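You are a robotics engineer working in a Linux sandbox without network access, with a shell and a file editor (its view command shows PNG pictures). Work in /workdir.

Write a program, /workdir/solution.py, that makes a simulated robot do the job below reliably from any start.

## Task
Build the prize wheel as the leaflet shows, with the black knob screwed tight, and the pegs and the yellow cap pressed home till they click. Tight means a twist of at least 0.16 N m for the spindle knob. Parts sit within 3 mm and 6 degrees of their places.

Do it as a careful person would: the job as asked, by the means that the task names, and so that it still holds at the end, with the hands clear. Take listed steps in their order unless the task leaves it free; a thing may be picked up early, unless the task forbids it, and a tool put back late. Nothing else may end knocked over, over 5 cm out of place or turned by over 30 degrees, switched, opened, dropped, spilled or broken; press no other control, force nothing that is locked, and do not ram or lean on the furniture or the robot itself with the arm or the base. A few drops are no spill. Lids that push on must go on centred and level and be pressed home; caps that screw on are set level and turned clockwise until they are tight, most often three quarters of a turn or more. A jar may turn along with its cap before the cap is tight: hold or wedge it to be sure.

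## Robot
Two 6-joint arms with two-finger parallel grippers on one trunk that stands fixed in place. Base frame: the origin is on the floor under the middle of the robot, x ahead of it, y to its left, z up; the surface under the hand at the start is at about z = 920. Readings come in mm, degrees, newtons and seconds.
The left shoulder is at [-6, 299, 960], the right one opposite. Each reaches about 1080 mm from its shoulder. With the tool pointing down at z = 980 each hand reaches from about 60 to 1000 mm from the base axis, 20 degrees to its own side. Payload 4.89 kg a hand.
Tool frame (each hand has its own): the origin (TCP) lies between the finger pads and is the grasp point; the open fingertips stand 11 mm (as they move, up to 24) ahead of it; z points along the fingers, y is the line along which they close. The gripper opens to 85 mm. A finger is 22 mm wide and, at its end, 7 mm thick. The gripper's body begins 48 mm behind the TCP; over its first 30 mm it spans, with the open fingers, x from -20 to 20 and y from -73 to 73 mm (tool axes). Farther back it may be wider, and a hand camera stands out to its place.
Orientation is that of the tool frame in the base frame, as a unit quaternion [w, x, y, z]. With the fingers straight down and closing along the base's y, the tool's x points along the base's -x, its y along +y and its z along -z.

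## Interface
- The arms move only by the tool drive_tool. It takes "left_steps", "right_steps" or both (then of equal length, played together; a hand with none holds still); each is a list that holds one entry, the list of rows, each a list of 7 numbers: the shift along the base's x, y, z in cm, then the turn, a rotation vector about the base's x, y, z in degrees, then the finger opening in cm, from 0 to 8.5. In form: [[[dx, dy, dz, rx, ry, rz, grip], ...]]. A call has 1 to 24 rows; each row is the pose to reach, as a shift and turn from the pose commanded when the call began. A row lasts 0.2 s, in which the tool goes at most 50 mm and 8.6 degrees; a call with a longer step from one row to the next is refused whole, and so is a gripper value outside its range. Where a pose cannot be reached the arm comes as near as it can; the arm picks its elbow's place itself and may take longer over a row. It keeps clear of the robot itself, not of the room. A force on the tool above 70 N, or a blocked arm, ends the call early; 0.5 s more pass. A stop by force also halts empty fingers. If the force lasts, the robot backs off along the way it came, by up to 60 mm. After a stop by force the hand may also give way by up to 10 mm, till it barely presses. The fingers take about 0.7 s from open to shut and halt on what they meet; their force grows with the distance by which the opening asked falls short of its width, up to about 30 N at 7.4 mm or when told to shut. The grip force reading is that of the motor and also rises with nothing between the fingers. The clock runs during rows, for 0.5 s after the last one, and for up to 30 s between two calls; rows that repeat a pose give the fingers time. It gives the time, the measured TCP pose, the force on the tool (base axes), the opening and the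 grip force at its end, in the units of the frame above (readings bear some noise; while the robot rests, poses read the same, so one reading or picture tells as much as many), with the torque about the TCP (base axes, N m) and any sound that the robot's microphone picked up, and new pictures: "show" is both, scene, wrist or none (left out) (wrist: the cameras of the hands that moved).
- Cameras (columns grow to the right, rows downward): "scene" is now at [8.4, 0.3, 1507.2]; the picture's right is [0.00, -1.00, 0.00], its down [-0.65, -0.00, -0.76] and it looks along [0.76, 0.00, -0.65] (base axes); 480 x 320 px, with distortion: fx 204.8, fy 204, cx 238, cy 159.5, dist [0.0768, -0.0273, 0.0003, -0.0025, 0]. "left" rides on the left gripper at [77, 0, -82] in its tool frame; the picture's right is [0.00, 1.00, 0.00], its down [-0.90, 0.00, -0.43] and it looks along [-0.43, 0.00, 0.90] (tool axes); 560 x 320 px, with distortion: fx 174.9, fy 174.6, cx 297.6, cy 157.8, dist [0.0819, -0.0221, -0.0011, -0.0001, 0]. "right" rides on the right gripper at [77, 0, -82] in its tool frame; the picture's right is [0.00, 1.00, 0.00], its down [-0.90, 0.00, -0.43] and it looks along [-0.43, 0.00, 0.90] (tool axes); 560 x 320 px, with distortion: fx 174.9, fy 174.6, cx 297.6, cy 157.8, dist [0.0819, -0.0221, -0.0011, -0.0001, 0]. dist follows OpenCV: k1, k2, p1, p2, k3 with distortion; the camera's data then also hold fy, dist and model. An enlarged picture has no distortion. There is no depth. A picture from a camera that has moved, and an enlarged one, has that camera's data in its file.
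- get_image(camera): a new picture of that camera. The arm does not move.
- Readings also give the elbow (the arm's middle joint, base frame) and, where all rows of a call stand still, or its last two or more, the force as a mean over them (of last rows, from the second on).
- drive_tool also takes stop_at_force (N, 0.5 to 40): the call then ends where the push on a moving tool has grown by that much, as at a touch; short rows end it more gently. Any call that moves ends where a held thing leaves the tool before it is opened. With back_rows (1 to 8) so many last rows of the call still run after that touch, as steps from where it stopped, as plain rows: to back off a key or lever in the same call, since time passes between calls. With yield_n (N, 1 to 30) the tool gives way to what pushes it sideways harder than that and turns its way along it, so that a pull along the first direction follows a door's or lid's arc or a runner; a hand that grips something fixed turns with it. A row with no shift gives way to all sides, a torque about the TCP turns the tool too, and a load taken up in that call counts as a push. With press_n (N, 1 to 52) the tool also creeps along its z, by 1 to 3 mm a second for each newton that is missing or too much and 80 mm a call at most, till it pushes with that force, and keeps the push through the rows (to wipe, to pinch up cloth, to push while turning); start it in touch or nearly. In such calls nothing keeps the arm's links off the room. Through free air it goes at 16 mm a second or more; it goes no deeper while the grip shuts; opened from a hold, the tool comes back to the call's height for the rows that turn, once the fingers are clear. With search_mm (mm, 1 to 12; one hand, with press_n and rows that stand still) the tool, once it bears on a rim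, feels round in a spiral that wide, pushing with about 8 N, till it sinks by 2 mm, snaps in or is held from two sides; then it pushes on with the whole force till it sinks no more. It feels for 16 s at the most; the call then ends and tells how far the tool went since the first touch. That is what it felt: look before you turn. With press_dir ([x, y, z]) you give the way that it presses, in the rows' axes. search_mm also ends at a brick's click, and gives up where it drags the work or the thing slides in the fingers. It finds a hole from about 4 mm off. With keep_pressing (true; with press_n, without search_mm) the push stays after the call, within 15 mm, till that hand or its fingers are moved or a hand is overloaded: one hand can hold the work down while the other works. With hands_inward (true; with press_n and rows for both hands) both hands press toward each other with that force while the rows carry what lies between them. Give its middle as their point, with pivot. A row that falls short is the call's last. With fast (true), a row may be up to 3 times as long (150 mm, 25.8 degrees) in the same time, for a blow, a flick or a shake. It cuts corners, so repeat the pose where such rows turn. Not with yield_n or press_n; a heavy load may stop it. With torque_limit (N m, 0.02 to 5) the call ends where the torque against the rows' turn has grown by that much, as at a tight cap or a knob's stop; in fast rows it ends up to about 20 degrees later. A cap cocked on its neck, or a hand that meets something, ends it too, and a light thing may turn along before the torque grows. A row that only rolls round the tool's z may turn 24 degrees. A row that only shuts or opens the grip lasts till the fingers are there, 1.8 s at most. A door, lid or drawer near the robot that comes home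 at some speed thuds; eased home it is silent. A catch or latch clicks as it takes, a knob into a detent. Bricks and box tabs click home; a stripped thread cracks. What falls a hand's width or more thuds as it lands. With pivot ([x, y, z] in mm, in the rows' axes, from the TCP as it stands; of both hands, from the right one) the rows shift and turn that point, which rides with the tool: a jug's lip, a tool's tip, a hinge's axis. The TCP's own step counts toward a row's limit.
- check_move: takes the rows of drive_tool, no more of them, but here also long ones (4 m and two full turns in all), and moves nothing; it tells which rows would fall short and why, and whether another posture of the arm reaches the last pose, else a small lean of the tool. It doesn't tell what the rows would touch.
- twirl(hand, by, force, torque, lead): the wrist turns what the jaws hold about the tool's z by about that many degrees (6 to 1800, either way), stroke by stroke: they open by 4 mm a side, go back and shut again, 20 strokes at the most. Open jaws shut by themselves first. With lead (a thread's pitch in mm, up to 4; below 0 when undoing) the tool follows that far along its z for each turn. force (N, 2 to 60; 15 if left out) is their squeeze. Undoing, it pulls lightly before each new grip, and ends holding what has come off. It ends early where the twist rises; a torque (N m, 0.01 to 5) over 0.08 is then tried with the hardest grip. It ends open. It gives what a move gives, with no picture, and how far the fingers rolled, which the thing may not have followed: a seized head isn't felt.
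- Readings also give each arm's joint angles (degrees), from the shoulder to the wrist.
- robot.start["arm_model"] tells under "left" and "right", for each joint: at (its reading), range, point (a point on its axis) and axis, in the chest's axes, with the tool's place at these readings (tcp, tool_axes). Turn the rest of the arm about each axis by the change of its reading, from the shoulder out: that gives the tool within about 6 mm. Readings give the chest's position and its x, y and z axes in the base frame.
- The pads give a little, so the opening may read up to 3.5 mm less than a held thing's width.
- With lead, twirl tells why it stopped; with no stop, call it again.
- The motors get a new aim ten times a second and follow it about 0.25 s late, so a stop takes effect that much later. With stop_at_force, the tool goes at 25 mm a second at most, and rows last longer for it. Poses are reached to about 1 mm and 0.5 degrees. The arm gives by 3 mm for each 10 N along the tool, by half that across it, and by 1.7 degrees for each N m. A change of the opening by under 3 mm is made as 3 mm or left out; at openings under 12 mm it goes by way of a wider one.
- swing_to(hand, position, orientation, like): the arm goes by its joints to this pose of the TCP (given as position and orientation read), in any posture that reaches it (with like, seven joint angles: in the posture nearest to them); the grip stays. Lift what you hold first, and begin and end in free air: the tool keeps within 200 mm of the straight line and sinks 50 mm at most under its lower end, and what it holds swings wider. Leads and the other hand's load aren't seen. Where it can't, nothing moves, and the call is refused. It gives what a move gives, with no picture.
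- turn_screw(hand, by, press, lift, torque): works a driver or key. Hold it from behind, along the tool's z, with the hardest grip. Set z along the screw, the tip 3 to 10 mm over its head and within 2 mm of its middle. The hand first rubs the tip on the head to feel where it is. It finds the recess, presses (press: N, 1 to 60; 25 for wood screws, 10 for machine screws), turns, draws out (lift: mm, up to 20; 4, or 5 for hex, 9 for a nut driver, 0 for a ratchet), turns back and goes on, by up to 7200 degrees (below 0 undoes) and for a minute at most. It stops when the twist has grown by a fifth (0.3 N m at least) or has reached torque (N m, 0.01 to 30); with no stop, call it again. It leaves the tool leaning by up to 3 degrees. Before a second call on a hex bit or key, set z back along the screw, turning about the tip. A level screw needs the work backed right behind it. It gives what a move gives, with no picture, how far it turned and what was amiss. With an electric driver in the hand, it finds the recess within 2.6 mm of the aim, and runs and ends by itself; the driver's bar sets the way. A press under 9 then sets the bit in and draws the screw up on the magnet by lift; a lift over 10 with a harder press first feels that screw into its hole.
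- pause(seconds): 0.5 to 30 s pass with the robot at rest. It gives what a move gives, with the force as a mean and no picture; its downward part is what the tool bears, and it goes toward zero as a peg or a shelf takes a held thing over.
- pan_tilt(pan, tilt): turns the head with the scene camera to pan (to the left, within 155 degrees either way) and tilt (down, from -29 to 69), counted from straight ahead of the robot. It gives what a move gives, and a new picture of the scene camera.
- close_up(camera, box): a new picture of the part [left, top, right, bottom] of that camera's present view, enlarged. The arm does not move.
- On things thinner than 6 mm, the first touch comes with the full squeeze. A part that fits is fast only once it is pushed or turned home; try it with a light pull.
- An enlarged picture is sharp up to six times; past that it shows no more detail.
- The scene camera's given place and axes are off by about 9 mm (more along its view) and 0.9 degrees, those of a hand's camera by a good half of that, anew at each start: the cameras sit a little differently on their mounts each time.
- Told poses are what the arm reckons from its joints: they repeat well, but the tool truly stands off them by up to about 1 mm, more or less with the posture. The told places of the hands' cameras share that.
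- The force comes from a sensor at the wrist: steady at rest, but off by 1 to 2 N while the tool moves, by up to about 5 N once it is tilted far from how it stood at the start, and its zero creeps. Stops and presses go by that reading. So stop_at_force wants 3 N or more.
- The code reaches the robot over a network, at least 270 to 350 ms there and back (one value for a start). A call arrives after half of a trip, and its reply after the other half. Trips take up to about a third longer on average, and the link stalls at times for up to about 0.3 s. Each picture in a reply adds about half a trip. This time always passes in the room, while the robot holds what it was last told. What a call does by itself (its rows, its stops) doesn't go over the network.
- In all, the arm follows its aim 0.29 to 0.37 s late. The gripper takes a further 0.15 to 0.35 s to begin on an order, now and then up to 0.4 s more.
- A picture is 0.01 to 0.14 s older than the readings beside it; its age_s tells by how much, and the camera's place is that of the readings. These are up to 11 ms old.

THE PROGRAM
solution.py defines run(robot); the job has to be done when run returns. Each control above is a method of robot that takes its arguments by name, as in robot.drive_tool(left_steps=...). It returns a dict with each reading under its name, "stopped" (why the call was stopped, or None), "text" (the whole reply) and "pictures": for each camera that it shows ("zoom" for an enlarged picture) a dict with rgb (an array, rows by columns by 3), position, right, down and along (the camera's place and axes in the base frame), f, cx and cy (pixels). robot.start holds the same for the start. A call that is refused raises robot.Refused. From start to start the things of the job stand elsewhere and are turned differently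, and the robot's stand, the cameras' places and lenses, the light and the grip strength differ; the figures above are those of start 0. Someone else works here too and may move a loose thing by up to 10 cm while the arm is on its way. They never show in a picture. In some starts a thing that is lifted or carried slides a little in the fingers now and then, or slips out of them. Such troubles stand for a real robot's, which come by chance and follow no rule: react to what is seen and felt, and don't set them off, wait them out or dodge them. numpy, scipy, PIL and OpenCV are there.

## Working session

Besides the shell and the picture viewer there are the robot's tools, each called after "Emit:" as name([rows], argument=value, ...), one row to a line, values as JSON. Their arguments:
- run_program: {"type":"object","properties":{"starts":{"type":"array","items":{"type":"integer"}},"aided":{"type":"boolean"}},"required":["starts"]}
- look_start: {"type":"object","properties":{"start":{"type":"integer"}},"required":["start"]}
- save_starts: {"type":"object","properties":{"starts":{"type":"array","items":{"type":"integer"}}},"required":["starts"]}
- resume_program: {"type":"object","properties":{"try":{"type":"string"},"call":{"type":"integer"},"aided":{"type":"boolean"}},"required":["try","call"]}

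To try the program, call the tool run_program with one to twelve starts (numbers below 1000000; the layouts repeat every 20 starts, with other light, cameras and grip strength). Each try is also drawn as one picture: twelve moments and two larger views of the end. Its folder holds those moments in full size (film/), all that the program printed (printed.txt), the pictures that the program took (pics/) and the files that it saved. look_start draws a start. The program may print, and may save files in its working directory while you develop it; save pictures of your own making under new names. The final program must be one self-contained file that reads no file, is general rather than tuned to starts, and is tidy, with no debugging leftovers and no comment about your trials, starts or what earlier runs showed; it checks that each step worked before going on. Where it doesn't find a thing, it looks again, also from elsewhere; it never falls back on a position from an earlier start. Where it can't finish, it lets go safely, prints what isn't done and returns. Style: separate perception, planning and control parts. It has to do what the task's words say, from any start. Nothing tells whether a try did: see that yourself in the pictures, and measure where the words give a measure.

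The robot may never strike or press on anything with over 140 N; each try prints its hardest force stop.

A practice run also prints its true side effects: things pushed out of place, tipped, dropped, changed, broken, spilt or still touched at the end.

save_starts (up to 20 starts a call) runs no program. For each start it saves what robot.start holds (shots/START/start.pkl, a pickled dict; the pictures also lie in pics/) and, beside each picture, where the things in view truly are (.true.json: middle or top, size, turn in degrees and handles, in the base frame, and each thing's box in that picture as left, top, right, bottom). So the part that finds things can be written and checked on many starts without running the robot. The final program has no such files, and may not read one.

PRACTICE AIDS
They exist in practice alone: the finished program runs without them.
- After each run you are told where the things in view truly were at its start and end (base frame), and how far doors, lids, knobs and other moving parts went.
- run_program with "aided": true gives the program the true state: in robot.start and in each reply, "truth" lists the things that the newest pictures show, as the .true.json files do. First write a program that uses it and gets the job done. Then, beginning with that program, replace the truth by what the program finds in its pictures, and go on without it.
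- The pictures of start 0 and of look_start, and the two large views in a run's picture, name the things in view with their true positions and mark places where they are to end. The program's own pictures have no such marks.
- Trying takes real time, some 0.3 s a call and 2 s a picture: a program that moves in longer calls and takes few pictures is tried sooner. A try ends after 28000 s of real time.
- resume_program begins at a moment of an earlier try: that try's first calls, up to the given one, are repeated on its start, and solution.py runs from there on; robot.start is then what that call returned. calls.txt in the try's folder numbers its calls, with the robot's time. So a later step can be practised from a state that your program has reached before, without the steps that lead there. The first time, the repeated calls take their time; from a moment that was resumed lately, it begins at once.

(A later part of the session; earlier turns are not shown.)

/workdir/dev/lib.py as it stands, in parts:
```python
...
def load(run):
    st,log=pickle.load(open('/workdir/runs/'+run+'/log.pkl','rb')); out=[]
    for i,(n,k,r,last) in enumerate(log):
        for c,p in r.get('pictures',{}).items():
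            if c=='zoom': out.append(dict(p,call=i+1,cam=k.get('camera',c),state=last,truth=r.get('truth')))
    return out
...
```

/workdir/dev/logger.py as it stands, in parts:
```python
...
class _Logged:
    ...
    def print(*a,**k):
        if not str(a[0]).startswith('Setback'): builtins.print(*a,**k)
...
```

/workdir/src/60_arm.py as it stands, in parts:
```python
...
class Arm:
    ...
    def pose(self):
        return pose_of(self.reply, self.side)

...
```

Emit:
run_program(starts=[40,41,42,43,44,45], aided=true)

```text
start 40: the program ran to its end; ended at 2224 s after 742 calls; force stops 0; side effects: wheel peg5 on the floor; picture: runs/023_start40/film.png
truly, at the start (base frame, mm): brass bearing middle [828.0, 122.0, 950.0], turned -90.0 degrees; painted wheel middle [658.0, 157.0, 954.0], turned -90.0 degrees; hub plate middle [828.0, 202.0, 952.0], turned -90.0 degrees; pointer post middle [808.0, -208.0, 980.0], turned -90.0 degrees; pointer arrow middle [804.0, -288.0, 953.0], turned -90.0 degrees; wheel peg middle [593.0, -208.0, 956.0], turned -90.0 degrees; wheel peg middle [593.0, -258.0, 956.0], turned -90.0 degrees; wheel peg middle [593.0, -308.0, 956.0], turned -90.0 degrees; wheel peg middle [648.0, -208.0, 956.0], turned -90.0 degrees; wheel peg middle [648.0, -258.0, 956.0], turned -90.0 degrees; wheel peg middle [648.0, -308.0, 956.0], turned -90.0 degrees; spindle knob middle [723.0, -213.0, 951.0], turned -90.0 degrees; pointer cap middle [723.0, -293.0, 948.0], turned -90.0 degrees; dinner bun middle [840.0, -445.0, 942.0]; wheel plinth middle [672.0, -48.0, 980.0], turned -90.0 degrees; dinner bun middle [841.0, -541.0, 944.0]
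truly, at the end (base frame, mm): brass bearing middle [643.0, -48.0, 962.0], turned -104.0 degrees; painted wheel middle [643.0, -48.0, 986.0], turned -90.0 degrees; hub plate middle [643.0, -48.0, 1004.0], turned -128.0 degrees; pointer post middle [808.0, -208.0, 980.0], turned -90.0 degrees; pointer arrow middle [804.0, -288.0, 953.0], turned -90.0 degrees; wheel peg middle [644.0, 20.0, 989.0], turned -60.0 degrees; wheel peg middle [522.0, 3.0, 927.0], turned 38.0 degrees; wheel peg middle [585.0, -14.0, 989.0], turned -75.0 degrees; wheel peg middle [702.0, -14.0, 989.0], turned -68.0 degrees; wheel peg middle [585.0, -81.0, 989.0], turned 140.0 degrees; wheel peg middle [141.0, -212.0, 7.0], turned 117.0 degrees; spindle knob middle [643.0, -48.0, 1021.0], turned 150.0 degrees; pointer cap middle [723.0, -293.0, 948.0], turned -90.0 degrees; wooden spoon middle [605.0, 593.0, 926.0], turned 86.0 degrees; pie plate middle [710.0, 620.0, 932.0], turned 90.0 degrees; measuring cup middle [689.0, 380.0, 950.0], turned 110.0 degrees
Stopped: the peg is not where it was. Not done: peg, peg, post, arrow, cap
t 2224.2

start 41: the program ran to its end; ended at 1685 s after 701 calls; force stops 0; side effects: none; picture: runs/023_start41/film.png
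truly, at the start (base frame, mm): brass bearing middle [778.0, 172.0, 950.0], turned -90.0 degrees; painted wheel middle [608.0, 207.0, 954.0], turned -90.0 degrees; hub plate middle [778.0, 252.0, 952.0], turned -90.0 degrees; pointer post middle [758.0, -158.0, 980.0], turned -90.0 degrees; pointer arrow middle [754.0, -238.0, 953.0], turned -90.0 degrees; wheel peg middle [543.0, -158.0, 956.0], turned -90.0 degrees; wheel peg middle [543.0, -208.0, 956.0], turned -90.0 degrees; wheel peg middle [543.0, -258.0, 956.0], turned -90.0 degrees; wheel peg middle [598.0, -158.0, 956.0], turned -90.0 degrees; wheel peg middle [598.0, -208.0, 956.0], turned -90.0 degrees; wheel peg middle [598.0, -258.0, 956.0], turned -90.0 degrees; spindle knob middle [673.0, -163.0, 951.0], turned -90.0 degrees; pointer cap middle [673.0, -243.0, 948.0], turned -90.0 degrees; wheel plinth middle [622.0, 2.0, 980.0], turned -90.0 degrees; prize wheel board middle [668.0, 2.0, 939.0], turned -90.0 degrees; measuring cup middle [639.0, 430.0, 950.0], turned 110.0 degrees
truly, at the end (base frame, mm): brass bearing middle [594.0, 3.0, 962.0], turned -21.0 degrees; painted wheel middle [593.0, 3.0, 986.0], turned 90.0 degrees; hub plate middle [593.0, 3.0, 1004.0], turned -121.0 degrees; pointer post middle [695.0, 2.0, 992.0], turned -90.0 degrees; pointer arrow middle [675.0, 2.0, 1016.0], turned -90.0 degrees; wheel peg middle [593.0, 71.0, 990.0], turned -58.0 degrees; wheel peg middle [534.0, 37.0, 989.0], turned -90.0 degrees; wheel peg middle [593.0, -65.0, 989.0], turned -15.0 degrees; wheel peg middle [652.0, 36.0, 989.0], turned -68.0 degrees; wheel peg middle [448.0, -203.0, 927.0], turned -15.0 degrees; wheel peg middle [652.0, -31.0, 989.0], turned -63.0 degrees; spindle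 knob middle [593.0, 3.0, 1021.0], turned -4.0 degrees; pointer cap middle [695.0, 2.0, 1031.0], turned -22.0 degrees; wooden spoon middle [555.0, 643.0, 926.0], turned 86.0 degrees; pie plate middle [660.0, 670.0, 932.0], turned 90.0 degrees; measuring cup middle [639.0, 430.0, 950.0], turned 110.0 degrees
The prize wheel is built.
t 1684.5

start 42: the program ran to its end; ended at 2168 s after 823 calls; force stops 0; side effects: none; picture: runs/023_start42/film.png
truly, at the start (base frame, mm): brass bearing middle [828.0, 272.0, 950.0], turned -90.0 degrees; painted wheel middle [658.0, 307.0, 954.0], turned -90.0 degrees; hub plate middle [828.0, 352.0, 952.0], turned -90.0 degrees; pointer post middle [808.0, -58.0, 980.0], turned -90.0 degrees; pointer arrow middle [804.0, -138.0, 953.0], turned -90.0 degrees; wheel peg middle [593.0, -58.0, 956.0], turned -90.0 degrees; wheel peg middle [593.0, -108.0, 956.0], turned -90.0 degrees; wheel peg middle [593.0, -158.0, 956.0], turned -90.0 degrees; wheel peg middle [648.0, -58.0, 956.0], turned -90.0 degrees; wheel peg middle [648.0, -108.0, 956.0], turned -90.0 degrees; wheel peg middle [648.0, -158.0, 956.0], turned -90.0 degrees; spindle knob middle [723.0, -63.0, 951.0], turned -90.0 degrees; pointer cap middle [723.0, -143.0, 948.0], turned -90.0 degrees; wheel plinth middle [672.0, 102.0, 980.0], turned -90.0 degrees; dinner bun middle [840.0, -295.0, 942.0]; prize wheel board middle [718.0, 102.0, 939.0], turned -90.0 degrees
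truly, at the end (base frame, mm): brass bearing middle [643.0, 102.0, 962.0], turned -128.0 degrees; painted wheel middle [642.0, 102.0, 986.0], turned 92.0 degrees; hub plate middle [642.0, 102.0, 1004.0], turned -101.0 degrees; pointer arrow middle [726.0, 102.0, 1016.0], turned -90.0 degrees; wheel peg middle [703.0, 70.0, 989.0], turned 66.0 degrees; wheel peg middle [582.0, 134.0, 990.0], turned -72.0 degrees; wheel peg middle [645.0, 34.0, 989.0], turned 15.0 degrees; wheel peg middle [700.0, 138.0, 989.0], turned -74.0 degrees; wheel peg middle [640.0, 170.0, 989.0], turned -57.0 degrees; wheel peg middle [585.0, 66.0, 989.0], turned -69.0 degrees; spindle knob middle [643.0, 102.0, 1021.0], turned -64.0 degrees; pointer cap middle [745.0, 102.0, 1031.0], turned -157.0 degrees; measuring cup middle [689.0, 530.0, 950.0], turned 110.0 degrees; wooden spoon middle [605.0, 743.0, 926.0], turned 86.0 degrees; pie plate middle [710.0, 770.0, 932.0], turned 90.0 degrees; soup bowl middle [845.0, 510.0, 947.0], turned 90.0 degrees
The prize wheel is built.
t 2167.3

start 43: the program ran to its end; ended at 1566 s after 665 calls; force stops 0; side effects: none; picture: runs/023_start43/film.png
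truly, at the start (base frame, mm): brass bearing middle [778.0, 272.0, 950.0], turned -90.0 degrees; painted wheel middle [608.0, 307.0, 954.0], turned -90.0 degrees; hub plate middle [778.0, 352.0, 952.0], turned -90.0 degrees; pointer post middle [758.0, -58.0, 980.0], turned -90.0 degrees; pointer arrow middle [754.0, -138.0, 953.0], turned -90.0 degrees; wheel peg middle [543.0, -58.0, 956.0], turned -90.0 degrees; wheel peg middle [543.0, -108.0, 956.0], turned -90.0 degrees; wheel peg middle [543.0, -158.0, 956.0], turned -90.0 degrees; wheel peg middle [598.0, -58.0, 956.0], turned -90.0 degrees; wheel peg middle [598.0, -108.0, 956.0], turned -90.0 degrees; wheel peg middle [598.0, -158.0, 956.0], turned -90.0 degrees; spindle knob middle [673.0, -63.0, 951.0], turned -90.0 degrees; pointer cap middle [673.0, -143.0, 948.0], turned -90.0 degrees; wheel plinth middle [622.0, 102.0, 980.0], turned -90.0 degrees; prize wheel board middle [668.0, 102.0, 939.0], turned -90.0 degrees; dinner bun middle [790.0, -295.0, 942.0]
truly, at the end (base frame, mm): brass bearing middle [593.0, 102.0, 962.0], turned 157.0 degrees; painted wheel middle [592.0, 102.0, 986.0], turned -90.0 degrees; hub plate middle [592.0, 102.0, 1004.0], turned -105.0 degrees; pointer arrow middle [675.0, 102.0, 1016.0], turned -91.0 degrees; wheel peg middle [593.0, 170.0, 989.0], turned -60.0 degrees; wheel peg middle [651.0, 68.0, 989.0], turned -87.0 degrees; wheel peg middle [592.0, 34.0, 989.0], turned -90.0 degrees; wheel peg middle [652.0, 136.0, 989.0], turned -52.0 degrees; wheel peg middle [534.0, 136.0, 990.0], turned -71.0 degrees; wheel peg middle [533.0, 68.0, 989.0], turned -75.0 degrees; spindle knob middle [593.0, 102.0, 1021.0], turned 170.0 degrees; pointer cap middle [694.0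, 102.0, 1031.0], turned -113.0 degrees; measuring cup middle [639.0, 530.0, 950.0], turned 110.0 degrees; wooden spoon middle [555.0, 743.0, 926.0], turned 86.0 degrees; pie plate middle [660.0, 770.0, 932.0], turned 90.0 degrees; soup bowl middle [795.0, 510.0, 947.0], turned 90.0 degrees
The prize wheel is built.
t 1566.3

start 44: the program ran to its end; ended at 1676 s after 693 calls; force stops 0; side effects: none; picture: runs/023_start44/film.png
truly, at the start (base frame, mm): brass bearing middle [828.0, 122.0, 950.0], turned -90.0 degrees; painted wheel middle [658.0, 157.0, 954.0], turned -90.0 degrees; hub plate middle [828.0, 202.0, 952.0], turned -90.0 degrees; pointer post middle [808.0, -208.0, 980.0], turned -90.0 degrees; pointer arrow middle [804.0, -288.0, 953.0], turned -90.0 degrees; wheel peg middle [593.0, -208.0, 956.0], turned -90.0 degrees; wheel peg middle [593.0, -258.0, 956.0], turned -90.0 degrees; wheel peg middle [593.0, -308.0, 956.0], turned -90.0 degrees; wheel peg middle [648.0, -208.0, 956.0], turned -90.0 degrees; wheel peg middle [648.0, -258.0, 956.0], turned -90.0 degrees; wheel peg middle [648.0, -308.0, 956.0], turned -90.0 degrees; spindle knob middle [723.0, -213.0, 951.0], turned -90.0 degrees; pointer cap middle [723.0, -293.0, 948.0], turned -90.0 degrees; wheel plinth middle [672.0, -48.0, 980.0], turned -90.0 degrees; prize wheel board middle [718.0, -48.0, 939.0], turned -90.0 degrees
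truly, at the end (base frame, mm): brass bearing middle [643.0, -48.0, 962.0], turned 39.0 degrees; painted wheel middle [643.0, -48.0, 986.0], turned 91.0 degrees; hub plate middle [643.0, -48.0, 1004.0], turned -105.0 degrees; pointer post middle [745.0, -48.0, 992.0], turned 0.0 degrees; pointer arrow middle [726.0, -48.0, 1016.0], turned -91.0 degrees; wheel peg middle [701.0, -14.0, 989.0], turned -81.0 degrees; wheel peg middle [584.0, -82.0, 990.0], turned -75.0 degrees; wheel peg middle [702.0, -81.0, 989.0], turned -56.0 degrees; wheel peg middle [584.0, -15.0, 989.0], turned 24.0 degrees; wheel peg middle [642.0, 20.0, 989.0], turned -20.0 degrees; wheel peg middle [643.0, -116.0, 989.0], turned -39.0 degrees; spindle knob middle [643.0, -48.0, 1021.0], turned -76.0 degrees; pointer cap middle [745.0, -48.0, 1031.0], turned -112.0 degrees; wooden spoon middle [605.0, 593.0, 926.0], turned 86.0 degrees; pie plate middle [710.0, 620.0, 932.0], turned 90.0 degrees; measuring cup middle [689.0, 380.0, 950.0], turned 110.0 degrees
The prize wheel is built.
t 1675.4

start 45: the program ran to its end; ended at 2618 s after 866 calls; force stops 0; side effects: none; picture: runs/023_start45/film.png
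truly, at the start (base frame, mm): brass bearing middle [778.0, 222.0, 950.0], turned -90.0 degrees; painted wheel middle [608.0, 257.0, 954.0], turned -90.0 degrees; hub plate middle [778.0, 302.0, 952.0], turned -90.0 degrees; pointer post middle [758.0, -108.0, 980.0], turned -90.0 degrees; pointer arrow middle [754.0, -188.0, 953.0], turned -90.0 degrees; wheel peg middle [543.0, -108.0, 956.0], turned -90.0 degrees; wheel peg middle [543.0, -158.0, 956.0], turned -90.0 degrees; wheel peg middle [543.0, -208.0, 956.0], turned -90.0 degrees; wheel peg middle [598.0, -108.0, 956.0], turned -90.0 degrees; wheel peg middle [598.0, -158.0, 956.0], turned -90.0 degrees; wheel peg middle [598.0, -208.0, 956.0], turned -90.0 degrees; spindle knob middle [673.0, -113.0, 951.0], turned -90.0 degrees; pointer cap middle [673.0, -193.0, 948.0], turned -90.0 degrees; wheel plinth middle [622.0, 52.0, 980.0], turned -90.0 degrees
truly, at the end (base frame, mm): brass bearing middle [593.0, 52.0, 962.0], turned -121.0 degrees; painted wheel middle [593.0, 52.0, 986.0], turned -90.0 degrees; hub plate middle [593.0, 52.0, 1004.0], turned -128.0 degrees; pointer post middle [669.0, -44.0, 980.0], turned -61.0 degrees; pointer arrow middle [754.0, -188.0, 953.0], turned -90.0 degrees; wheel peg middle [652.0, 18.0, 989.0], turned 135.0 degrees; wheel peg middle [593.0, 120.0, 989.0], turned -14.0 degrees; wheel peg middle [534.0, 19.0, 989.0], turned -90.0 degrees; wheel peg middle [652.0, 86.0, 989.0], turned -84.0 degrees; wheel peg middle [593.0, -15.0, 989.0], turned -103.0 degrees; wheel peg middle [534.0, 86.0, 989.0], turned 91.0 degrees; spindle knob middle [593.0, 52.0, 1021.0], turned -89.0 degrees; pointer cap middle [673.0, -193.0, 948.0], turned -90.0 degrees; measuring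 cup middle [639.0, 480.0, 950.0], turned 110.0 degrees; wooden spoon middle [555.0, 693.0, 926.0], turned 86.0 degrees; pie plate middle [660.0, 720.0, 932.0], turned 90.0 degrees
Stopped: the post is not where it was. Not done: post, arrow, cap
t 2617.9
```

```bash
cd /workdir/dev; python summ.py 023 | cut -c1-1500
```

```text
023_start40 t 2224.2 clicks 19 30 24 30 | Mz -0.2 -0.31 | aims bwhkpppppp | searches 0 | heard [(285, 'thud, thud')]
     59 DROP wheel 0 13 | 202 DROP peg 11 16 | 220 DROP peg 3 16 | 241 SOFT | 258 peg is not home | 276 SOFT | 293 peg is not home | 311 SOFT | 333 peg is not where it was | 343 peg is not where it was | 358 peg is not where it was | 371 peg is not where it was | 386 peg is not where it was | 418 DROP peg 3 24 | 430 peg is not where it was | 481 peg is not where it was | 532 peg is not where it was | 545 peg is not where it was | 548 peg is not where it was | 563 peg is not where it was | 614 no peg is to be seen | 623 peg is not where it was | 638 peg is not where it was | 651 peg is not where it was | 709 peg is not where it was | 738 peg is not where it was | 741 peg is not where it was
     wheel [643.0, -48.0, 986.0] tilt 0 post [808.0, -208.0, 980.0] tilt 0 arrow [804.0, -288.0, 953.0] tilt 0 cap [723.0, -293.0, 948.0] tilt 0
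023_start41 t 1684.5 clicks 19 38 30 24 30 19 | Mz -0.12 -0.14 -0.14 -0.16 -0.15 | aims bwhkpppppppac | searches 2 | heard []
     43 DROP bearing 9 15 | 64 bearing slipped  | 106 DROP wheel 8 13 | 137 SLIDE | 137 wheel slid in fingers | 184 DROP knob 10 13 | 196 knob is not where it was | 221 knob is not where it was | 236 knob is not where it was | 284 DROP knob 8 13 | 355 DROP peg 0 14 | 412 DROP peg 9 16 | 430 DROP peg 1 9 | 471 SOFT | 497 DROP peg 8 15 | 528 peg is not where it was | 550 DROP peg 3 18 | 582 DROP peg 0 11 | 635 DROP arrow 1 15 | 673 DROP cap 9 15
     wheel [593.0, 3.0, 986.0] tilt 0 post [695.0, 2.0, 992.0] tilt 1 arrow [675.0, 2.0, 1016.0] tilt 2 cap [695.0, 2.0, 1031.0] tilt 1
023_start42 t 2167.3 clicks 24 19 14 30 24 24 32 | Mz -0.31 | aims bwhkpppppppac | searches 1 | heard []
     64 DROP wheel 5 13 | 94 SLIDE | 94 wheel slid in fingers | 108 DROP wheel 10 15 | 175 DROP knob 1 13 | 260 DROP peg 12 15 | 313 DROP peg 7 15 | 327 peg is not where it was | 336 DROP peg 1 15 | 401 DROP peg 7 14 | 415 peg is not where it was | 424 DROP peg 3 15 | 477 DROP peg 18 24 | 550 DROP post 7 13 | 570 DROP post 14 24 | 594 post is not where it was | 625 post is not where it was | 629 post is out of reach or hemmed in | 651 post is out of reach or hemmed in | 710 DROP cap 6 15 | 759 DROP cap 18 24 | 808 SOFT
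     wheel [642.0, 102.0, 986.0] tilt 0 post [745.0, 102.0, 992.0] tilt 0 arrow [726.0, 102.0, 1016.0] tilt 2 cap [745.0, 102.0, 1031.0] tilt 0
023_start43 t 1566.3 clicks 30 19 19 19 19 30 38 | Mz -0.19 | aims bwhkpppppppac | searches 0 | heard []
     27 DROP bearing 1 15 | 49 DROP bearing 1 12 | 97 DROP hub plate 2 17 | 130 DROP knob 10 13 | 154 knob is not where it was | 175 knob is not where it was | 188 knob is not where it was | 268 DROP peg 3 14 | 286 DROP peg 6 21 | 360 DROP peg 7 13 | 401 peg slipped  | 431 DROP peg 12 15 | 469 DROP peg 4 24 | 535 post is not where it was | 549 DROP post 10 13 | 589 post slipped 
     wheel [592.0, 102.0, 986.0] tilt 0 post [694.0, 102.0, 992.0] tilt 1 arrow [675.0, 102.0, 1016.0] tilt 3 cap [694.0, 102.0, 1031.0] tilt 1
023_start44 t 1675.4 clicks 19 24 24 19 24 24 30 | Mz -0.12 -0.3 | aims bwhkpppppppac | searches 2 | heard []
     43 DROP bearing 12 15 | 64 DROP bearing 6 16 | 97 DROP wheel 7 13 | 127 fingers have missed wheel | 139 DROP wheel 11 17 | 217 DROP knob 2 13 | 285 DROP peg 4 14 | 338 DROP peg 18 24 | 383 DROP peg 4 16 | 404 SOFT | 442 DROP peg 4 15 | 525 DROP peg 9 14 | 571 DROP peg 3 10 | 592 SOFT | 664 DROP cap 5 15
     wheel [643.0, -48.0, 986.0] tilt 0 post [745.0, -48.0, 992.0] tilt 0 arrow [726.0, -48.0, 1016.0] tilt 2 cap [745.0, -48.0, 1031.0] tilt 0
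023_start45 t 2617.9 clicks 24 24 24 30 19 19 | Mz -0.14 -0.31 | aims bwhpppppp | searches 0 | heard []
     75 DROP hub plate 2 17 | 108 DROP knob 10 13 | 166 DROP peg 1 14 | 203 DROP peg 2 19 | 221 DROP peg 3 17 | 259 DROP peg 7 19 | 304 SLIDE | 304 peg slid in fingers | 307 DROP peg 9 12 | 344 DROP peg 3 15 | 436 DROP peg 13 24 | 451 peg is not where it was | 466 peg is not where it was | 556 post is not where it was | 570 SLIDE | 570 post slid in fingers | 584 DROP post 4 12 | 596 post is not where it was | 611 post is not where it was | 682 post is not where it was | 688 post is not where it was | 746 post is not where it was | 756 post is not where it was | 806 post is not where it was | 850 post is not where it was | 865 post is not where it was
     wheel [593.0, 52.0, 986.0] tilt 0 post [669.0, -44.0, 980.0] tilt 0 arrow [754.0, -188.0, 953.0] tilt 0 cap [673.0, -193.0, 948.0] tilt 0
```

```bash
cd /workdir/dev; cat > tr.sh <<'EOF'
#!/bin/bash
# tr.sh run from to [width]
awk -v a=$2 -v b=$3 '$1>=a && $1<=b' /workdir/runs/$1/trace.txt | grep -v "fit inspect\|> gap" | sed -e 's/array//g; s/; the commanded pose.*got//; s/; the commanded pose is now the measured one//; s/ Mz [-0-9.]*\( w\)/\1/; s/ t [0-9.]* p / /; s/stop_at_force/saf/; s/  */ /g' | cut -c1-${4:-170}
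EOF
chmod +x tr.sh; ./tr.sh 023_start41 464 490; grep -n "tighten\|screw_on" ../runs/023_start41/trace.txt | cut -d: -f2- | cut -c1-150 | tail -16;  grep "tighten" ../runs/023_start43/trace.txt | cut -c1-150
```

```text
464 fetch/take/reach_for r [599.2, -257.9, 979.1] F [0.5, -0.8, -0.3] w 27.7 {'saf': 5.0} 
465 fetch/take/set_opening r [599.2, -258.0, 979.1] F [0.6, -0.6, -0.2] w 12.9 
466 fetch/lift r [599.1, -258.1, 1002.9] F [0.2, -0.7, -0.7] w 12.9 {'saf': 10.0} 
467 insert/aim/travel r [536.6, -32.5, 1036.9] F [0.1, -1.1, -0.1] w 12.9 
468 pic 126 right insert/aim
468 fit fit_held peg pic 126 [537. -33.05 998.66] [-0.1 -0.9 31. ] d [ 0.25 -0.38 0.01] 0.66
468 fit fit_held peg pic 126 [537.01 -33.05 998.65] [-0.1 -0.9 31. ] d [ 0.69 -0.12 -0. ] 0.66
468 > measure_held False
468 fit fit_entry wheel pic 126 [594.55 2.23 972.86] [0. 0. 1.] d [-0.11 0.18 0. ] 0.95
468 > aim (([536.26, -32.79, 973.86]), 31.0, 'held', ([-0.12, -0.46, 38.24]))
469 insert r [536.6, -32.5, 1024.5] F [0.6, -0.2, 0.2] w 12.9 
470 insert/click_in/lower r [537.0, -32.1, 1016.4] F [0.1, -0.7, 1.1] w 12.9 {'saf': 6.0} TOUCH 
471 click_in/push/press r [536.9, -32.1, 1015.3] F [-1.5, -1.7, 13.1] w 12.9 {'press_n': 14.0} 
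471 ### SOFT
472 click_in/push/press r [536.9, -32.0, 1015.4] F [-0.8, -1.6, 9.0] w 12.9 {'press_n': 8.0} 
472 ### SOFT
473 click_in/push/press r [536.9, -32.0, 1015.4] F [-0.7, -1.5, 9.2] w 12.9 {'press_n': 8.0} 
473 ### SOFT
474 click_in/push/press r [536.9, -32.0, 1015.5] F [-0.3, -1.3, 7.3] w 12.9 {'press_n': 8.0} 
474 ### SOFT
475 click_in/push/press r [536.9, -32.0, 1015.5] F [-0.4, -1.5, 7.2] w 12.9 {'press_n': 8.0} 
476 finish/unload r [536.9, -32.0, 1015.6] F [0.2, -0.8, 3.2] w 12.9 
477 finish/square_wheel r [536.2, -31.6, 1016.3] F [3.1, 0.7, 1.5] w 12.9 
478 finish/let_go/set_opening r [535.5, -31.1, 1015.8] F [0.0, -0.3, 0.1] w 23.6 
479 finish/let_go/lift_clear r [535.2, -31.2, 1086.7] F [0.1, -1.1, -1.0] w 23.6 
480 finish/press_home/travel r [535.9, -31.9, 1045.2] F [1.1, -0.8, -0.2] w 0.0 
481 finish/press_home/lower r [535.5, -32.2, 1027.0] F [0.1, -0.5, 0.4] w 0.0 {'saf': 6.0} 
482 press_home/push/press r [535.3, -31.7, 1016.1] F [-3.9, -4.1, 22.9] w 0.0 {'press_n': 24.0} 
483 press_home/push/press r [535.1, -31.6, 1015.8] F [-4.6, -5.1, 30.5] w 0.0 {'press_n': 32.0} 
484 press_home/push/press r [535.0, -31.3, 1015.5] F [-6.8, -6.7, 43.1] w 0.0 {'press_n': 42.0} 
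485 press_home/push/press r [534.9, -31.2, 1015.3] F [-8.0, -7.2, 51.3] w 0.0 {'press_n': 52.0} 
486 finish/press_home/unload r [535.1, -31.5, 1016.0] F [1.1, 1.4, 20.4] w 0.0 
487 finish/press_home/lift_clear r [533.6, -32.8, 1079.7] F [0.5, -0.7, 0.0] w 0.0 
488 pic 127 right finish/inspect
488 fit finish peg pic 127 [536.37 -32.42 973.86] [0. 0. 0.6] d [ 0.62 -0.33 0. ] 0.48
488 > plan_grip ('peg', 'r y0 t0 s0 gap7 direct')
489 fetch/approach/travel r [544.7, -258.4, 1023.5] F [0.6, -1.2, 0.2] w 27.0 
490 pic 128 right fetch/approach
490 > notice peg(448,-203,927)l90/0.50 post(602,-52,980)l0/0.54 arrow(757,-238,953)l0/0.58 cap(674,-243,949)l0/0.44 peg(543,-258,956)l0/0.81
328 screw_on/regrip/set_opening r t 817.3 p [595.0, 2.6, 1040.5] F [0.2, -0.2, -0.5] Mz 0.0 w 41.4   
329 screw_on/regrip/roll r t 821.1 p [594.9, 3.6, 1040.4] F [0.1, -0.1, -0.5] Mz -0.02 w 42.2   
330 screw_on/regrip/set_opening r t 823.6 p [595.4, 2.5, 1040.8] F [0.5, -2.9, 0.3] Mz -0.03 w 31.2   
331 insert/screw_on/roll r t 828.3 p [593.7, 2.7, 1039.6] F [-2.8, -1.3, -0.1] Mz 0.03 w 30.8 {'torque_limit': 0.12}  
332 screw_on/regrip/set_opening r t 829.9 p [594.6, 2.6, 1039.5] F [0.6, -0.1, -0.1] Mz -0.02 w 42.6   
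333 screw_on/regrip/roll r t 833.7 p [594.8, 3.4, 1039.4] F [-0.1, -0.6, -0.8] Mz -0.01 w 42.6   
334 screw_on/regrip/set_opening r t 836.1 p [594.9, 2.7, 1039.6] F [0.3, -2.9, 0.1] Mz -0.01 w 31.2   
335 insert/screw_on/roll r t 840.4 p [592.8, 2.6, 1038.7] F [1.7, -0.6, -0.7] Mz -0.13 w 30.8 {'torque_limit': 0.12} the torque grew by the amount ask
336 tighten/regrip/set_opening r t 842.0 p [592.6, 2.6, 1038.7] F [0.7, 0.1, -0.5] Mz -0.01 w 42.9   
337 tighten/regrip/roll r t 843.8 p [592.6, 2.7, 1038.7] F [0.4, -0.3, 0.3] Mz -0.02 w 42.9   
338 tighten/regrip/set_opening r t 846.2 p [593.4, 2.5, 1038.9] F [3.4, -2.0, 0.1] Mz 0.04 w 31.2   
339 screw_on/tighten/roll r t 849.9 p [593.5, 2.7, 1038.8] F [0.6, 0.4, -0.6] Mz -0.12 w 31.2 {'torque_limit': 0.27} the torque grew by the amount ask
340 screw_on/tighten/roll r t 851.1 p [593.5, 2.6, 1038.8] F [0.3, 0.5, -0.3] Mz -0.14 w 31.2 {'torque_limit': 0.11000000000000001} the torque grew by
341 screw_on/tighten/roll r t 852.4 p [593.5, 2.7, 1038.8] F [0.7, 0.3, -0.1] Mz -0.14 w 31.2 {'torque_limit': 0.1} the torque grew by the amount aske
342 screw_on/tighten/roll r t 853.6 p [593.5, 2.7, 1038.8] F [0.3, -0.2, -0.1] Mz -0.16 w 31.2 {'torque_limit': 0.1} the torque grew by the amount ask
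343 screw_on/tighten/roll r t 854.9 p [593.6, 2.7, 1038.8] F [0.3, 0.1, -0.1] Mz -0.15 w 31.2 {'torque_limit': 0.1} the torque grew by the amount aske
253 tighten/regrip/set_opening l t 553.8 p [592.9, 102.6, 1035.1] F [-0.6, 0.7, 0.1] Mz 0.01 w 42.3   
254 tighten/regrip/roll l t 555.5 p [592.8, 102.4, 1035.1] F [-0.6, 0.3, 0.1] Mz 0.02 w 42.3   
255 tighten/regrip/set_opening l t 557.0 p [592.7, 102.6, 1035.2] F [-1.2, 1.5, 0.4] Mz 0.06 w 31.6   
256 screw_on/tighten/roll l t 562.2 p [592.6, 102.6, 1035.2] F [-1.1, 0.4, 0.1] Mz -0.19 w 31.6 {'torque_limit': 0.27} the torque grew by the amount a
```

```bash
cd /workdir/dev; ./tr.sh 023_start41 184 250 150 | grep -v " F \["; echo; ./tr.sh 023_start43 130 200 150| grep -v " F \[" | grep -v "fit_resting\|on_seat" | head -30;  cat > truth.py <<'EOF'
import sys,pickle,numpy as np
st,log,notes=pickle.load(open('/workdir/runs/%s/log2.pkl'%sys.argv[1],'rb')); name=sys.argv[2]; last={}
for i,(n,k,r,l) in enumerate(log):
    if int(sys.argv[3])<=i+1<=int(sys.argv[4]):
        for t in r.get('truth') or []:
            if name in t['name'] and (name!='peg' or t['tilt']>3):
                s=(tuple(t['centre']),t['tilt'])
                if s not in last: last[s]=1; print(i+1,t['name'],*s)
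EOF
python truth.py 023_start41 knob 184 250; python truth.py 023_start43 knob 130 200
```

```text
184 ### DROP knob 10 13
187 !!! SETBACK the knob has slipped out of the fingers
190 pic 55 right follow_up/inspect
191 pic 56 right follow_up
191 fit fit_on_seat knob pic 56 [ 592.6 1.66 1025.6 ] [-0.5 -0.9 -0.1] d [-0.96 -0.13 4.24] 0.14
191 > fit_on_seat None
193 pic 57 right follow_up/survey
193 > notice knob(635,-106,956)l90/0.54 arrow(757,-238,953)l0/0.77 peg(544,-158,956)l0/0.72 peg(544,-208,956)l0/0.77 peg(599,-208,956)l0/0.69 peg(599,
193 > plan_grip ('knob', 'r y180 t-90 s0 gap7 ')
195 pic 58 right fetch/approach
195 > notice knob(634,-106,956)l90/0.49 arrow(757,-238,953)l0/0.77 peg(544,-158,956)l0/0.72 peg(544,-208,956)l0/0.77 peg(598,-208,956)l0/0.83 peg(598,
196 pic 59 right fetch/approach/measure
196 !!! SETBACK the knob is not where it was
199 pic 60 left search/use/inspect
201 pic 61 left choose/search/survey
201 > notice post(594,-89,979)l0/0.43 arrow(757,-238,953)l0/0.77 peg(544,-158,956)l0/0.72 peg(544,-208,956)l0/0.77 peg(598,-208,956)l0/0.83 peg(598,-1
204 pic 62 right search/use/inspect
206 pic 63 right choose/search/survey
206 > notice knob(630,-111,976)l85/0.46 post(757,-158,980)l0/0.63 arrow(756,-238,953)l0/0.78 peg(543,-158,956)l0/0.73 peg(544,-208,956)l0/0.74 peg(599
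206 > plan_grip ('knob', 'r y180 t-60 s0 gap7 ')
208 pic 64 right fetch/approach
208 > notice knob(630,-110,967)l83/0.48 post(757,-158,980)l0/0.63 arrow(757,-238,953)l0/0.76 peg(544,-158,956)l0/0.80 peg(544,-208,956)l0/0.74 peg(599
209 pic 65 right fetch/approach/measure
209 > measure ('knob', ([ 634.4, -105.1, 956.8]), 'lean', 90, 126)
209 > plan_grip ('knob', 'r y180 t-90 s0 gap7 ')
214 pic 66 right fetch/set_down
214 fit fit_held knob pic 66 [ 641.27 -113.92 981.43] [-95.6 55.4 96.7] d [0.16 0.13 0.55] 0.66
214 fit fit_held knob pic 66 [ 641.27 -113.92 981.43] [-95.6 55.4 96.7] d [0.16 0.13 0.55] 0.66
214 > measure_held False
214 > plan_rest (([ 679., -137., 969.]), ([-0.03, -0.02, -1. ]))
218 > plan_grip ('knob', 'r y180 t-60 s0 gap7 ')
220 pic 67 right fetch/approach
220 > notice knob(679,-136,957)l90/1.00 post(757,-158,980)l0/0.63 arrow(756,-238,953)l0/0.64 peg(544,-158,956)l0/0.80 peg(544,-208,956)l0/0.75 peg(598
221 pic 68 right fetch/approach/measure
221 !!! SETBACK the knob is not where it was
224 pic 69 left search/use/inspect
226 pic 70 left choose/search/survey
226 > notice post(757,-158,980)l0/0.63 arrow(756,-238,953)l0/0.64 peg(544,-158,956)l0/0.80 peg(544,-208,956)l0/0.75 peg(598,-208,956)l0/0.81 peg(599,-
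229 pic 71 right search/use/inspect
231 pic 72 right choose/search/survey
231 > notice post(757,-158,980)l0/0.65 arrow(756,-238,953)l0/0.81 peg(543,-158,956)l0/0.73 peg(543,-208,956)l0/0.72 peg(598,-209,956)l0/0.74 peg(598,-
233 pic 73 right choose/search/survey
233 > notice knob(681,-137,956)l90/0.56 peg(762,-137,956)l0/0.61 post(757,-158,980)l0/0.65 arrow(757,-238,953)l0/0.86 peg(545,-158,956)l0/0.64 peg(544
233 > plan_grip ('knob', 'r y180 t-60 s0 gap7 ')
235 pic 74 right fetch/approach
235 > notice knob(681,-136,956)l90/0.55 post(758,-158,980)l0/0.58 arrow(757,-238,953)l0/0.86 peg(545,-158,956)l0/0.64 peg(543,-208,956)l0/0.70 peg(598
236 pic 75 right fetch/approach/measure
236 !!! SETBACK the knob is not where it was
239 pic 76 left search/use/inspect
241 pic 77 left choose/search/survey
241 > notice arrow(757,-238,953)l0/0.86 peg(545,-158,956)l0/0.64 peg(543,-208,956)l0/0.70 peg(598,-208,956)l0/0.82 peg(598,-158,956)l0/0.83 peg(599,-2
244 pic 78 right search/use/inspect
246 pic 79 right choose/search/survey
246 > notice post(757,-158,980)l0/0.63 arrow(756,-238,953)l0/0.81 peg(544,-158,956)l0/0.73 peg(544,-208,956)l0/0.72 peg(599,-208,956)l0/0.70 peg(599,-
249 pic 80 right choose/search/survey
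249 > notice post(759,-158,980)l0/0.60 arrow(758,-238,953)l0/0.86 peg(544,-158,956)l0/0.67 peg(544,-208,956)l0/0.64 peg(599,-208,956)l0/0.69 peg(599,-

130 ### DROP knob 10 13
133 !!! SETBACK the knob has slipped out of the fingers
136 pic 39 left follow_up/inspect
137 pic 40 left follow_up
139 pic 41 left follow_up/survey
139 > notice knob(582,56,992)l180/0.55 peg(544,-157,954)l0/0.61 peg(544,-58,954)l0/0.76 peg(599,-157,954)l0/0.61 peg(544,-107,954)l0/0.61 peg(599,-107
139 > plan_grip ('knob', 'l y345 t-130 s0 gap7 ')
141 pic 42 left fetch/approach
141 > notice knob(584,56,992)l0/0.72 peg(544,-157,954)l0/0.61 peg(544,-57,954)l0/0.61 peg(599,-157,954)l0/0.61 peg(544,-107,954)l0/0.66 peg(599,-107,9
142 pic 43 left fetch/approach/measure
142 > measure ('knob', ([582.7, 57.3, 992.2]), 'lean', 180, -130)
142 > plan_grip ('knob', 'l y180 t-130 s0 gap7 ')
147 pic 44 left fetch/set_down
147 fit fit_held knob pic 44 [ 583.54 58.37 1027.16] [ -12.7 -179.4 0.1] d [ 0.59 0.99 -0. ] 0.69
147 fit fit_held knob pic 44 [ 579.64 53.13 1027.05] [ 12.7 179. 1.3] d [ 0.85 0.73 -0.1 ] 0.68
147 > measure_held False
147 > plan_rest (([590., 256., 966.]), ([-0.64, 0. , -0.77]))
151 > plan_grip ('knob', 'l y180 t-50 s0 gap7 ')
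153 pic 45 left fetch/approach
153 > notice knob(565,256,954)l90/1.00 peg(544,-157,954)l0/0.61 peg(544,-57,954)l0/0.61 peg(599,-157,954)l0/0.61 peg(544,-107,954)l0/0.66 peg(599,-107
154 pic 46 left fetch/approach/measure
154 !!! SETBACK the knob is not where it was
157 pic 47 right search/use/calibrate
157 > fit_wheel (([589.85, 105.23, 975.03]), 0.1, 0.8)
159 pic 48 right search/use/calibrate
159 > fit_wheel (([594.46, 106.49, 975.28]), 0.2, 0.81)
161 pic 49 right search/use/calibrate
161 > fit_wheel (([589.07, 104.73, 973.88]), 0.2, 0.81)
163 pic 50 right search/use/calibrate
163 > fit_wheel (([589.48, 100.33, 974.59]), 0.1, 0.81)
184 spindle knob (635.0, -106.0, 955.0) 87
212 spindle knob (635.0, -105.0, 956.0) 87
213 spindle knob (635.0, -105.0, 980.0) 87
215 spindle knob (680.0, -136.0, 970.0) 85
216 spindle knob (680.0, -136.0, 956.0) 85
217 spindle knob (680.0, -136.0, 955.0) 86
130 spindle knob (582.0, 57.0, 993.0) 180
146 spindle knob (583.0, 57.0, 1017.0) 180
147 spindle knob (582.0, 57.0, 1017.0) 180
148 spindle knob (566.0, 256.0, 971.0) 90
149 spindle knob (566.0, 256.0, 956.0) 90
150 spindle knob (567.0, 251.0, 955.0) 88
151 spindle knob (567.0, 251.0, 955.0) 89
```

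```bash
cd /workdir/dev; python show.py 023_start41 58 59 67 68 023_start43 43 46 --raw=1 --k=0.8 --cols=3
```

```text
(no output)
```

View /workdir/a.png

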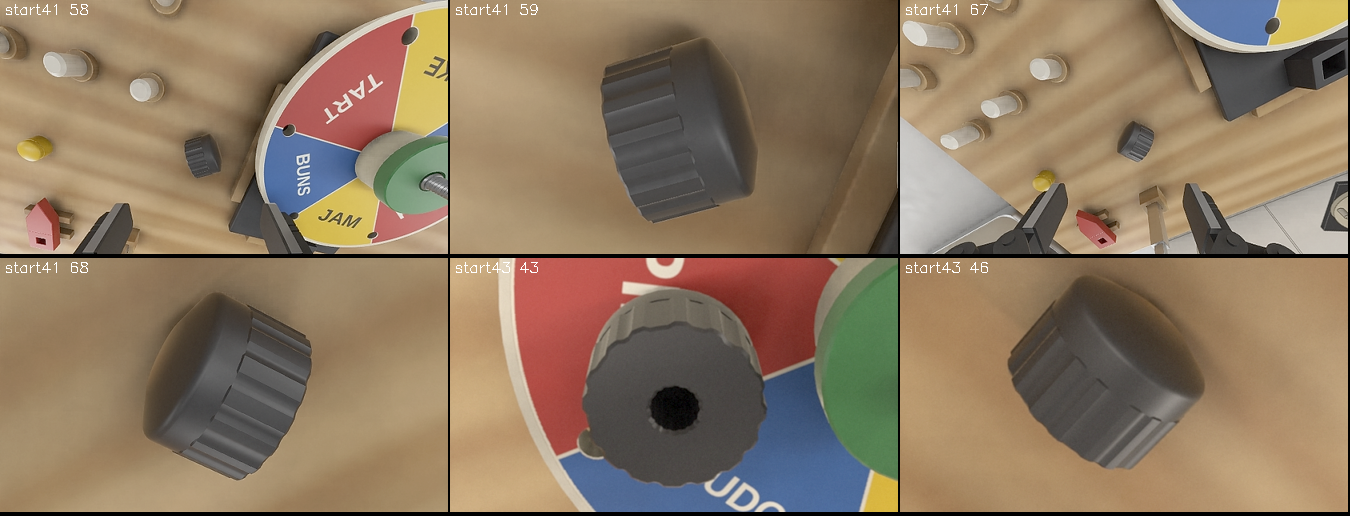

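```bash
cd /workdir/dev; cat > fails.py <<'EOF'
import sys,re,glob
out=[]
for d in sorted(glob.glob('/workdir/runs/%s*'%sys.argv[1])):
    L=open(d+'/trace.txt').read().split('\n'); pics=[]
    for i,l in enumerate(L):
        if 'SETBACK' in l and sys.argv[2] in l:
            pics.append(next(x.split()[2] for x in L[i::-1] if x.split()[1]=='pic'))
    if pics: out+=[d.split('/')[-1]]+pics[:int(sys.argv[3])]
print(*out)
EOF
python fails.py 023 "peg is not where" 9; python fails.py 023 "post is not where" 7;  python show.py $(python fails.py 023 "peg is not where" 11) --raw=1 --k=0.6 --cols=4; cp ../a.png ../b.png;  python show.py $(python fails.py 023 "post is not where" 9) --raw=1 --k=0.6 --cols=4; python - <<'EOF'
import pickle
st,log,notes=pickle.load(open('/workdir/runs/023_start41/log2.pkl','rb'))
print([t for t in log[194][2].get('truth') or log[193][2].get('truth') if 'knob' in t['name']])
EOF
```

```text
023_start40 76 81 88 94 101 118 132 154 160 023_start41 138 023_start42 84 106 023_start45 115 122
023_start42 158 169 023_start43 142 023_start45 149 162 169 199 202 227 232
[{'name': 'spindle knob', 'centre': [635.0, -106.0, 955.0], 'size': [32.0, 32.0, 23.0], 'yaw': -138.0, 'tilt': 87, 'foot_top_z': [934.0, 977.0]}]
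```

View /workdir/b.png

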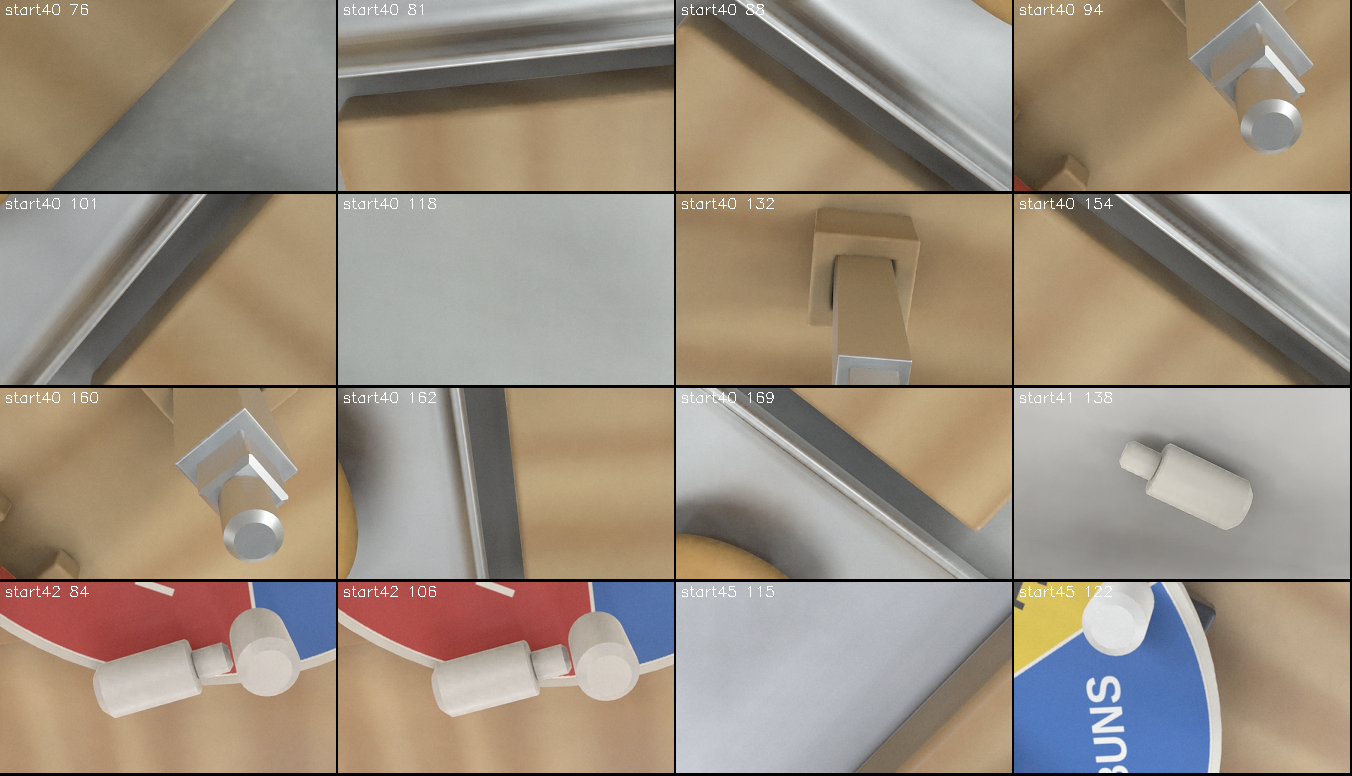

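View /workdir/a.png

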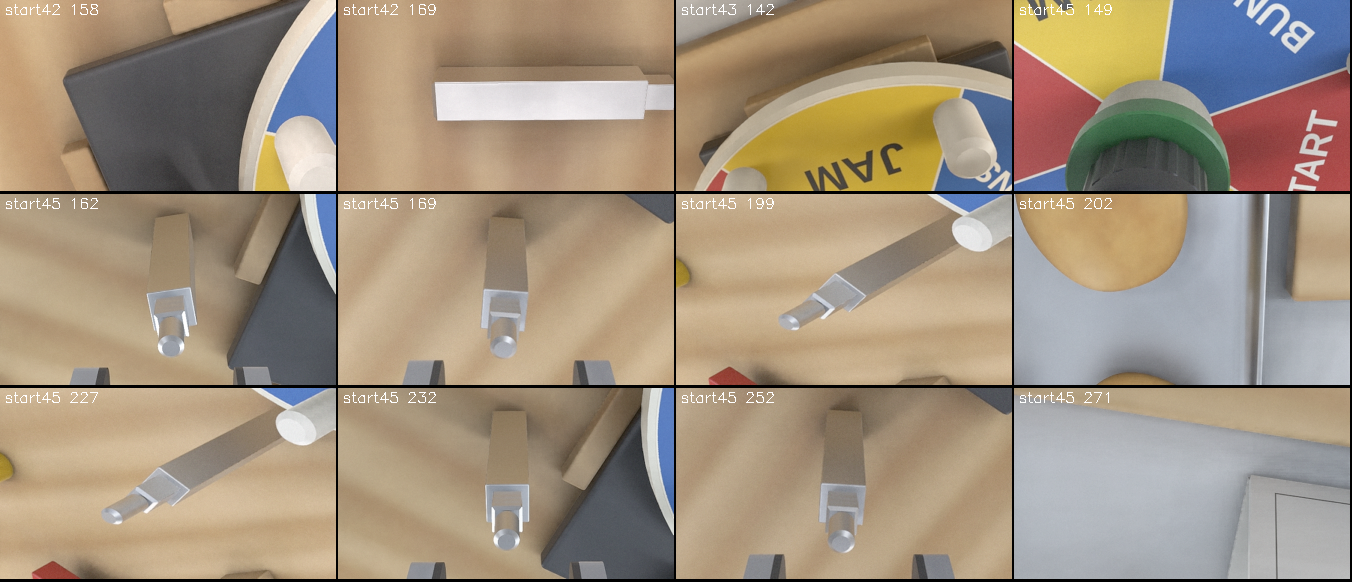

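```bash
cd /workdir/dev; cp -r ../src src_v023; cat lib.py; ls ../runs/023_start41 ../runs/023_start41/pics | head -20; du -sh ../runs; df -h /workdir | tail -1
```

```text
import glob,pickle,sys
exec(''.join(open(f).read() for f in sorted(glob.glob('/workdir/src/[0-4]*.py'))))
def q2R(q): return Rotation.from_quat([q[1],q[2],q[3],q[0]]).as_matrix()
def load(run):
    st,log=pickle.load(open('/workdir/runs/'+run+'/log.pkl','rb')); out=[]
    for i,(n,k,r,last) in enumerate(log):
        for c,p in r.get('pictures',{}).items():
            if c=='zoom': out.append(dict(p,call=i+1,cam=k.get('camera',c),state=last,truth=r.get('truth')))
    return out
def mk(p,mount=None):
    h=p['cam']; s=p['state']
    tool=Pose(s[h+'_position'],q2R(s[h+'_orientation']))
    v=View(p,mount,(gripper_shape(s[h+'_grip_width']),tool)); v.tool=tool; return v
def overlay(v,items,size=460,half=None,gamma=.75):
    px=np.vstack([outline(v,s,p)[1] for s,p in items[:1]])
    c=(px.min(0)+px.max(0))/2; half=half or (px.max(0)-px.min(0)).max()*.56+4; k=size/(2*half)
    M=np.array([[k,0,size/2-k*c[0]],[0,k,size/2-k*c[1]]])
    im=cv2.warpAffine((255*(v.rgb/255.)**gamma).astype(np.uint8),M,(size,size),flags=cv2.INTER_CUBIC)
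    for s,p in items:
        for u in outline(v,s,p)[1]:
            q=M@[*u,1]; cv2.circle(im,(int(q[0]*8),int(q[1]*8)),9,(0,255,255),-1,cv2.LINE_AA,3)
    return im
def sheet(ims,cols=4,name='/workdir/a.png'):
    ims=ims+[0*ims[0]]*(-len(ims)%cols)
    cv2.imwrite(name,np.vstack([np.hstack(ims[i:i+cols]) for i in range(0,len(ims),cols)])[...,::-1])
def load2(run):
    """zoom pictures of a run (log2.pkl + pics)"""
    st,log,notes=pickle.load(open('/workdir/runs/'+run+'/log2.pkl','rb')); out=[]
    files=sorted(glob.glob('/workdir/runs/%s/pics/*_zoom.png'%run),key=lambda f:int(f.split('/')[-1].split('_')[0]))
    for i,(n,k,r,last) in enumerate(log):
        for c,p in r.get('pictures',{}).items():
            if c=='zoom':
                f=files[len(out)]
                out.append(dict(p,rgb=cv2.imread(f)[...,::-1].copy(),call=i+1,cam=k.get('camera',c),state=last,truth=r.get('truth'),file=f))
    return st,out,log,notes
../runs/023_start41:
calls.txt
film
film.png
log2.pkl
pics
printed.txt
solution.py
trace.txt

../runs/023_start41/pics:
000_left.json
000_left.png
000_right.json
000_right.png
000_scene.json
000_scene.png
004_scene.json
004_scene.png
005_zoom.json
1.4G	../runs
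/dev/vda        252G  2.8G   79G   4% /
```

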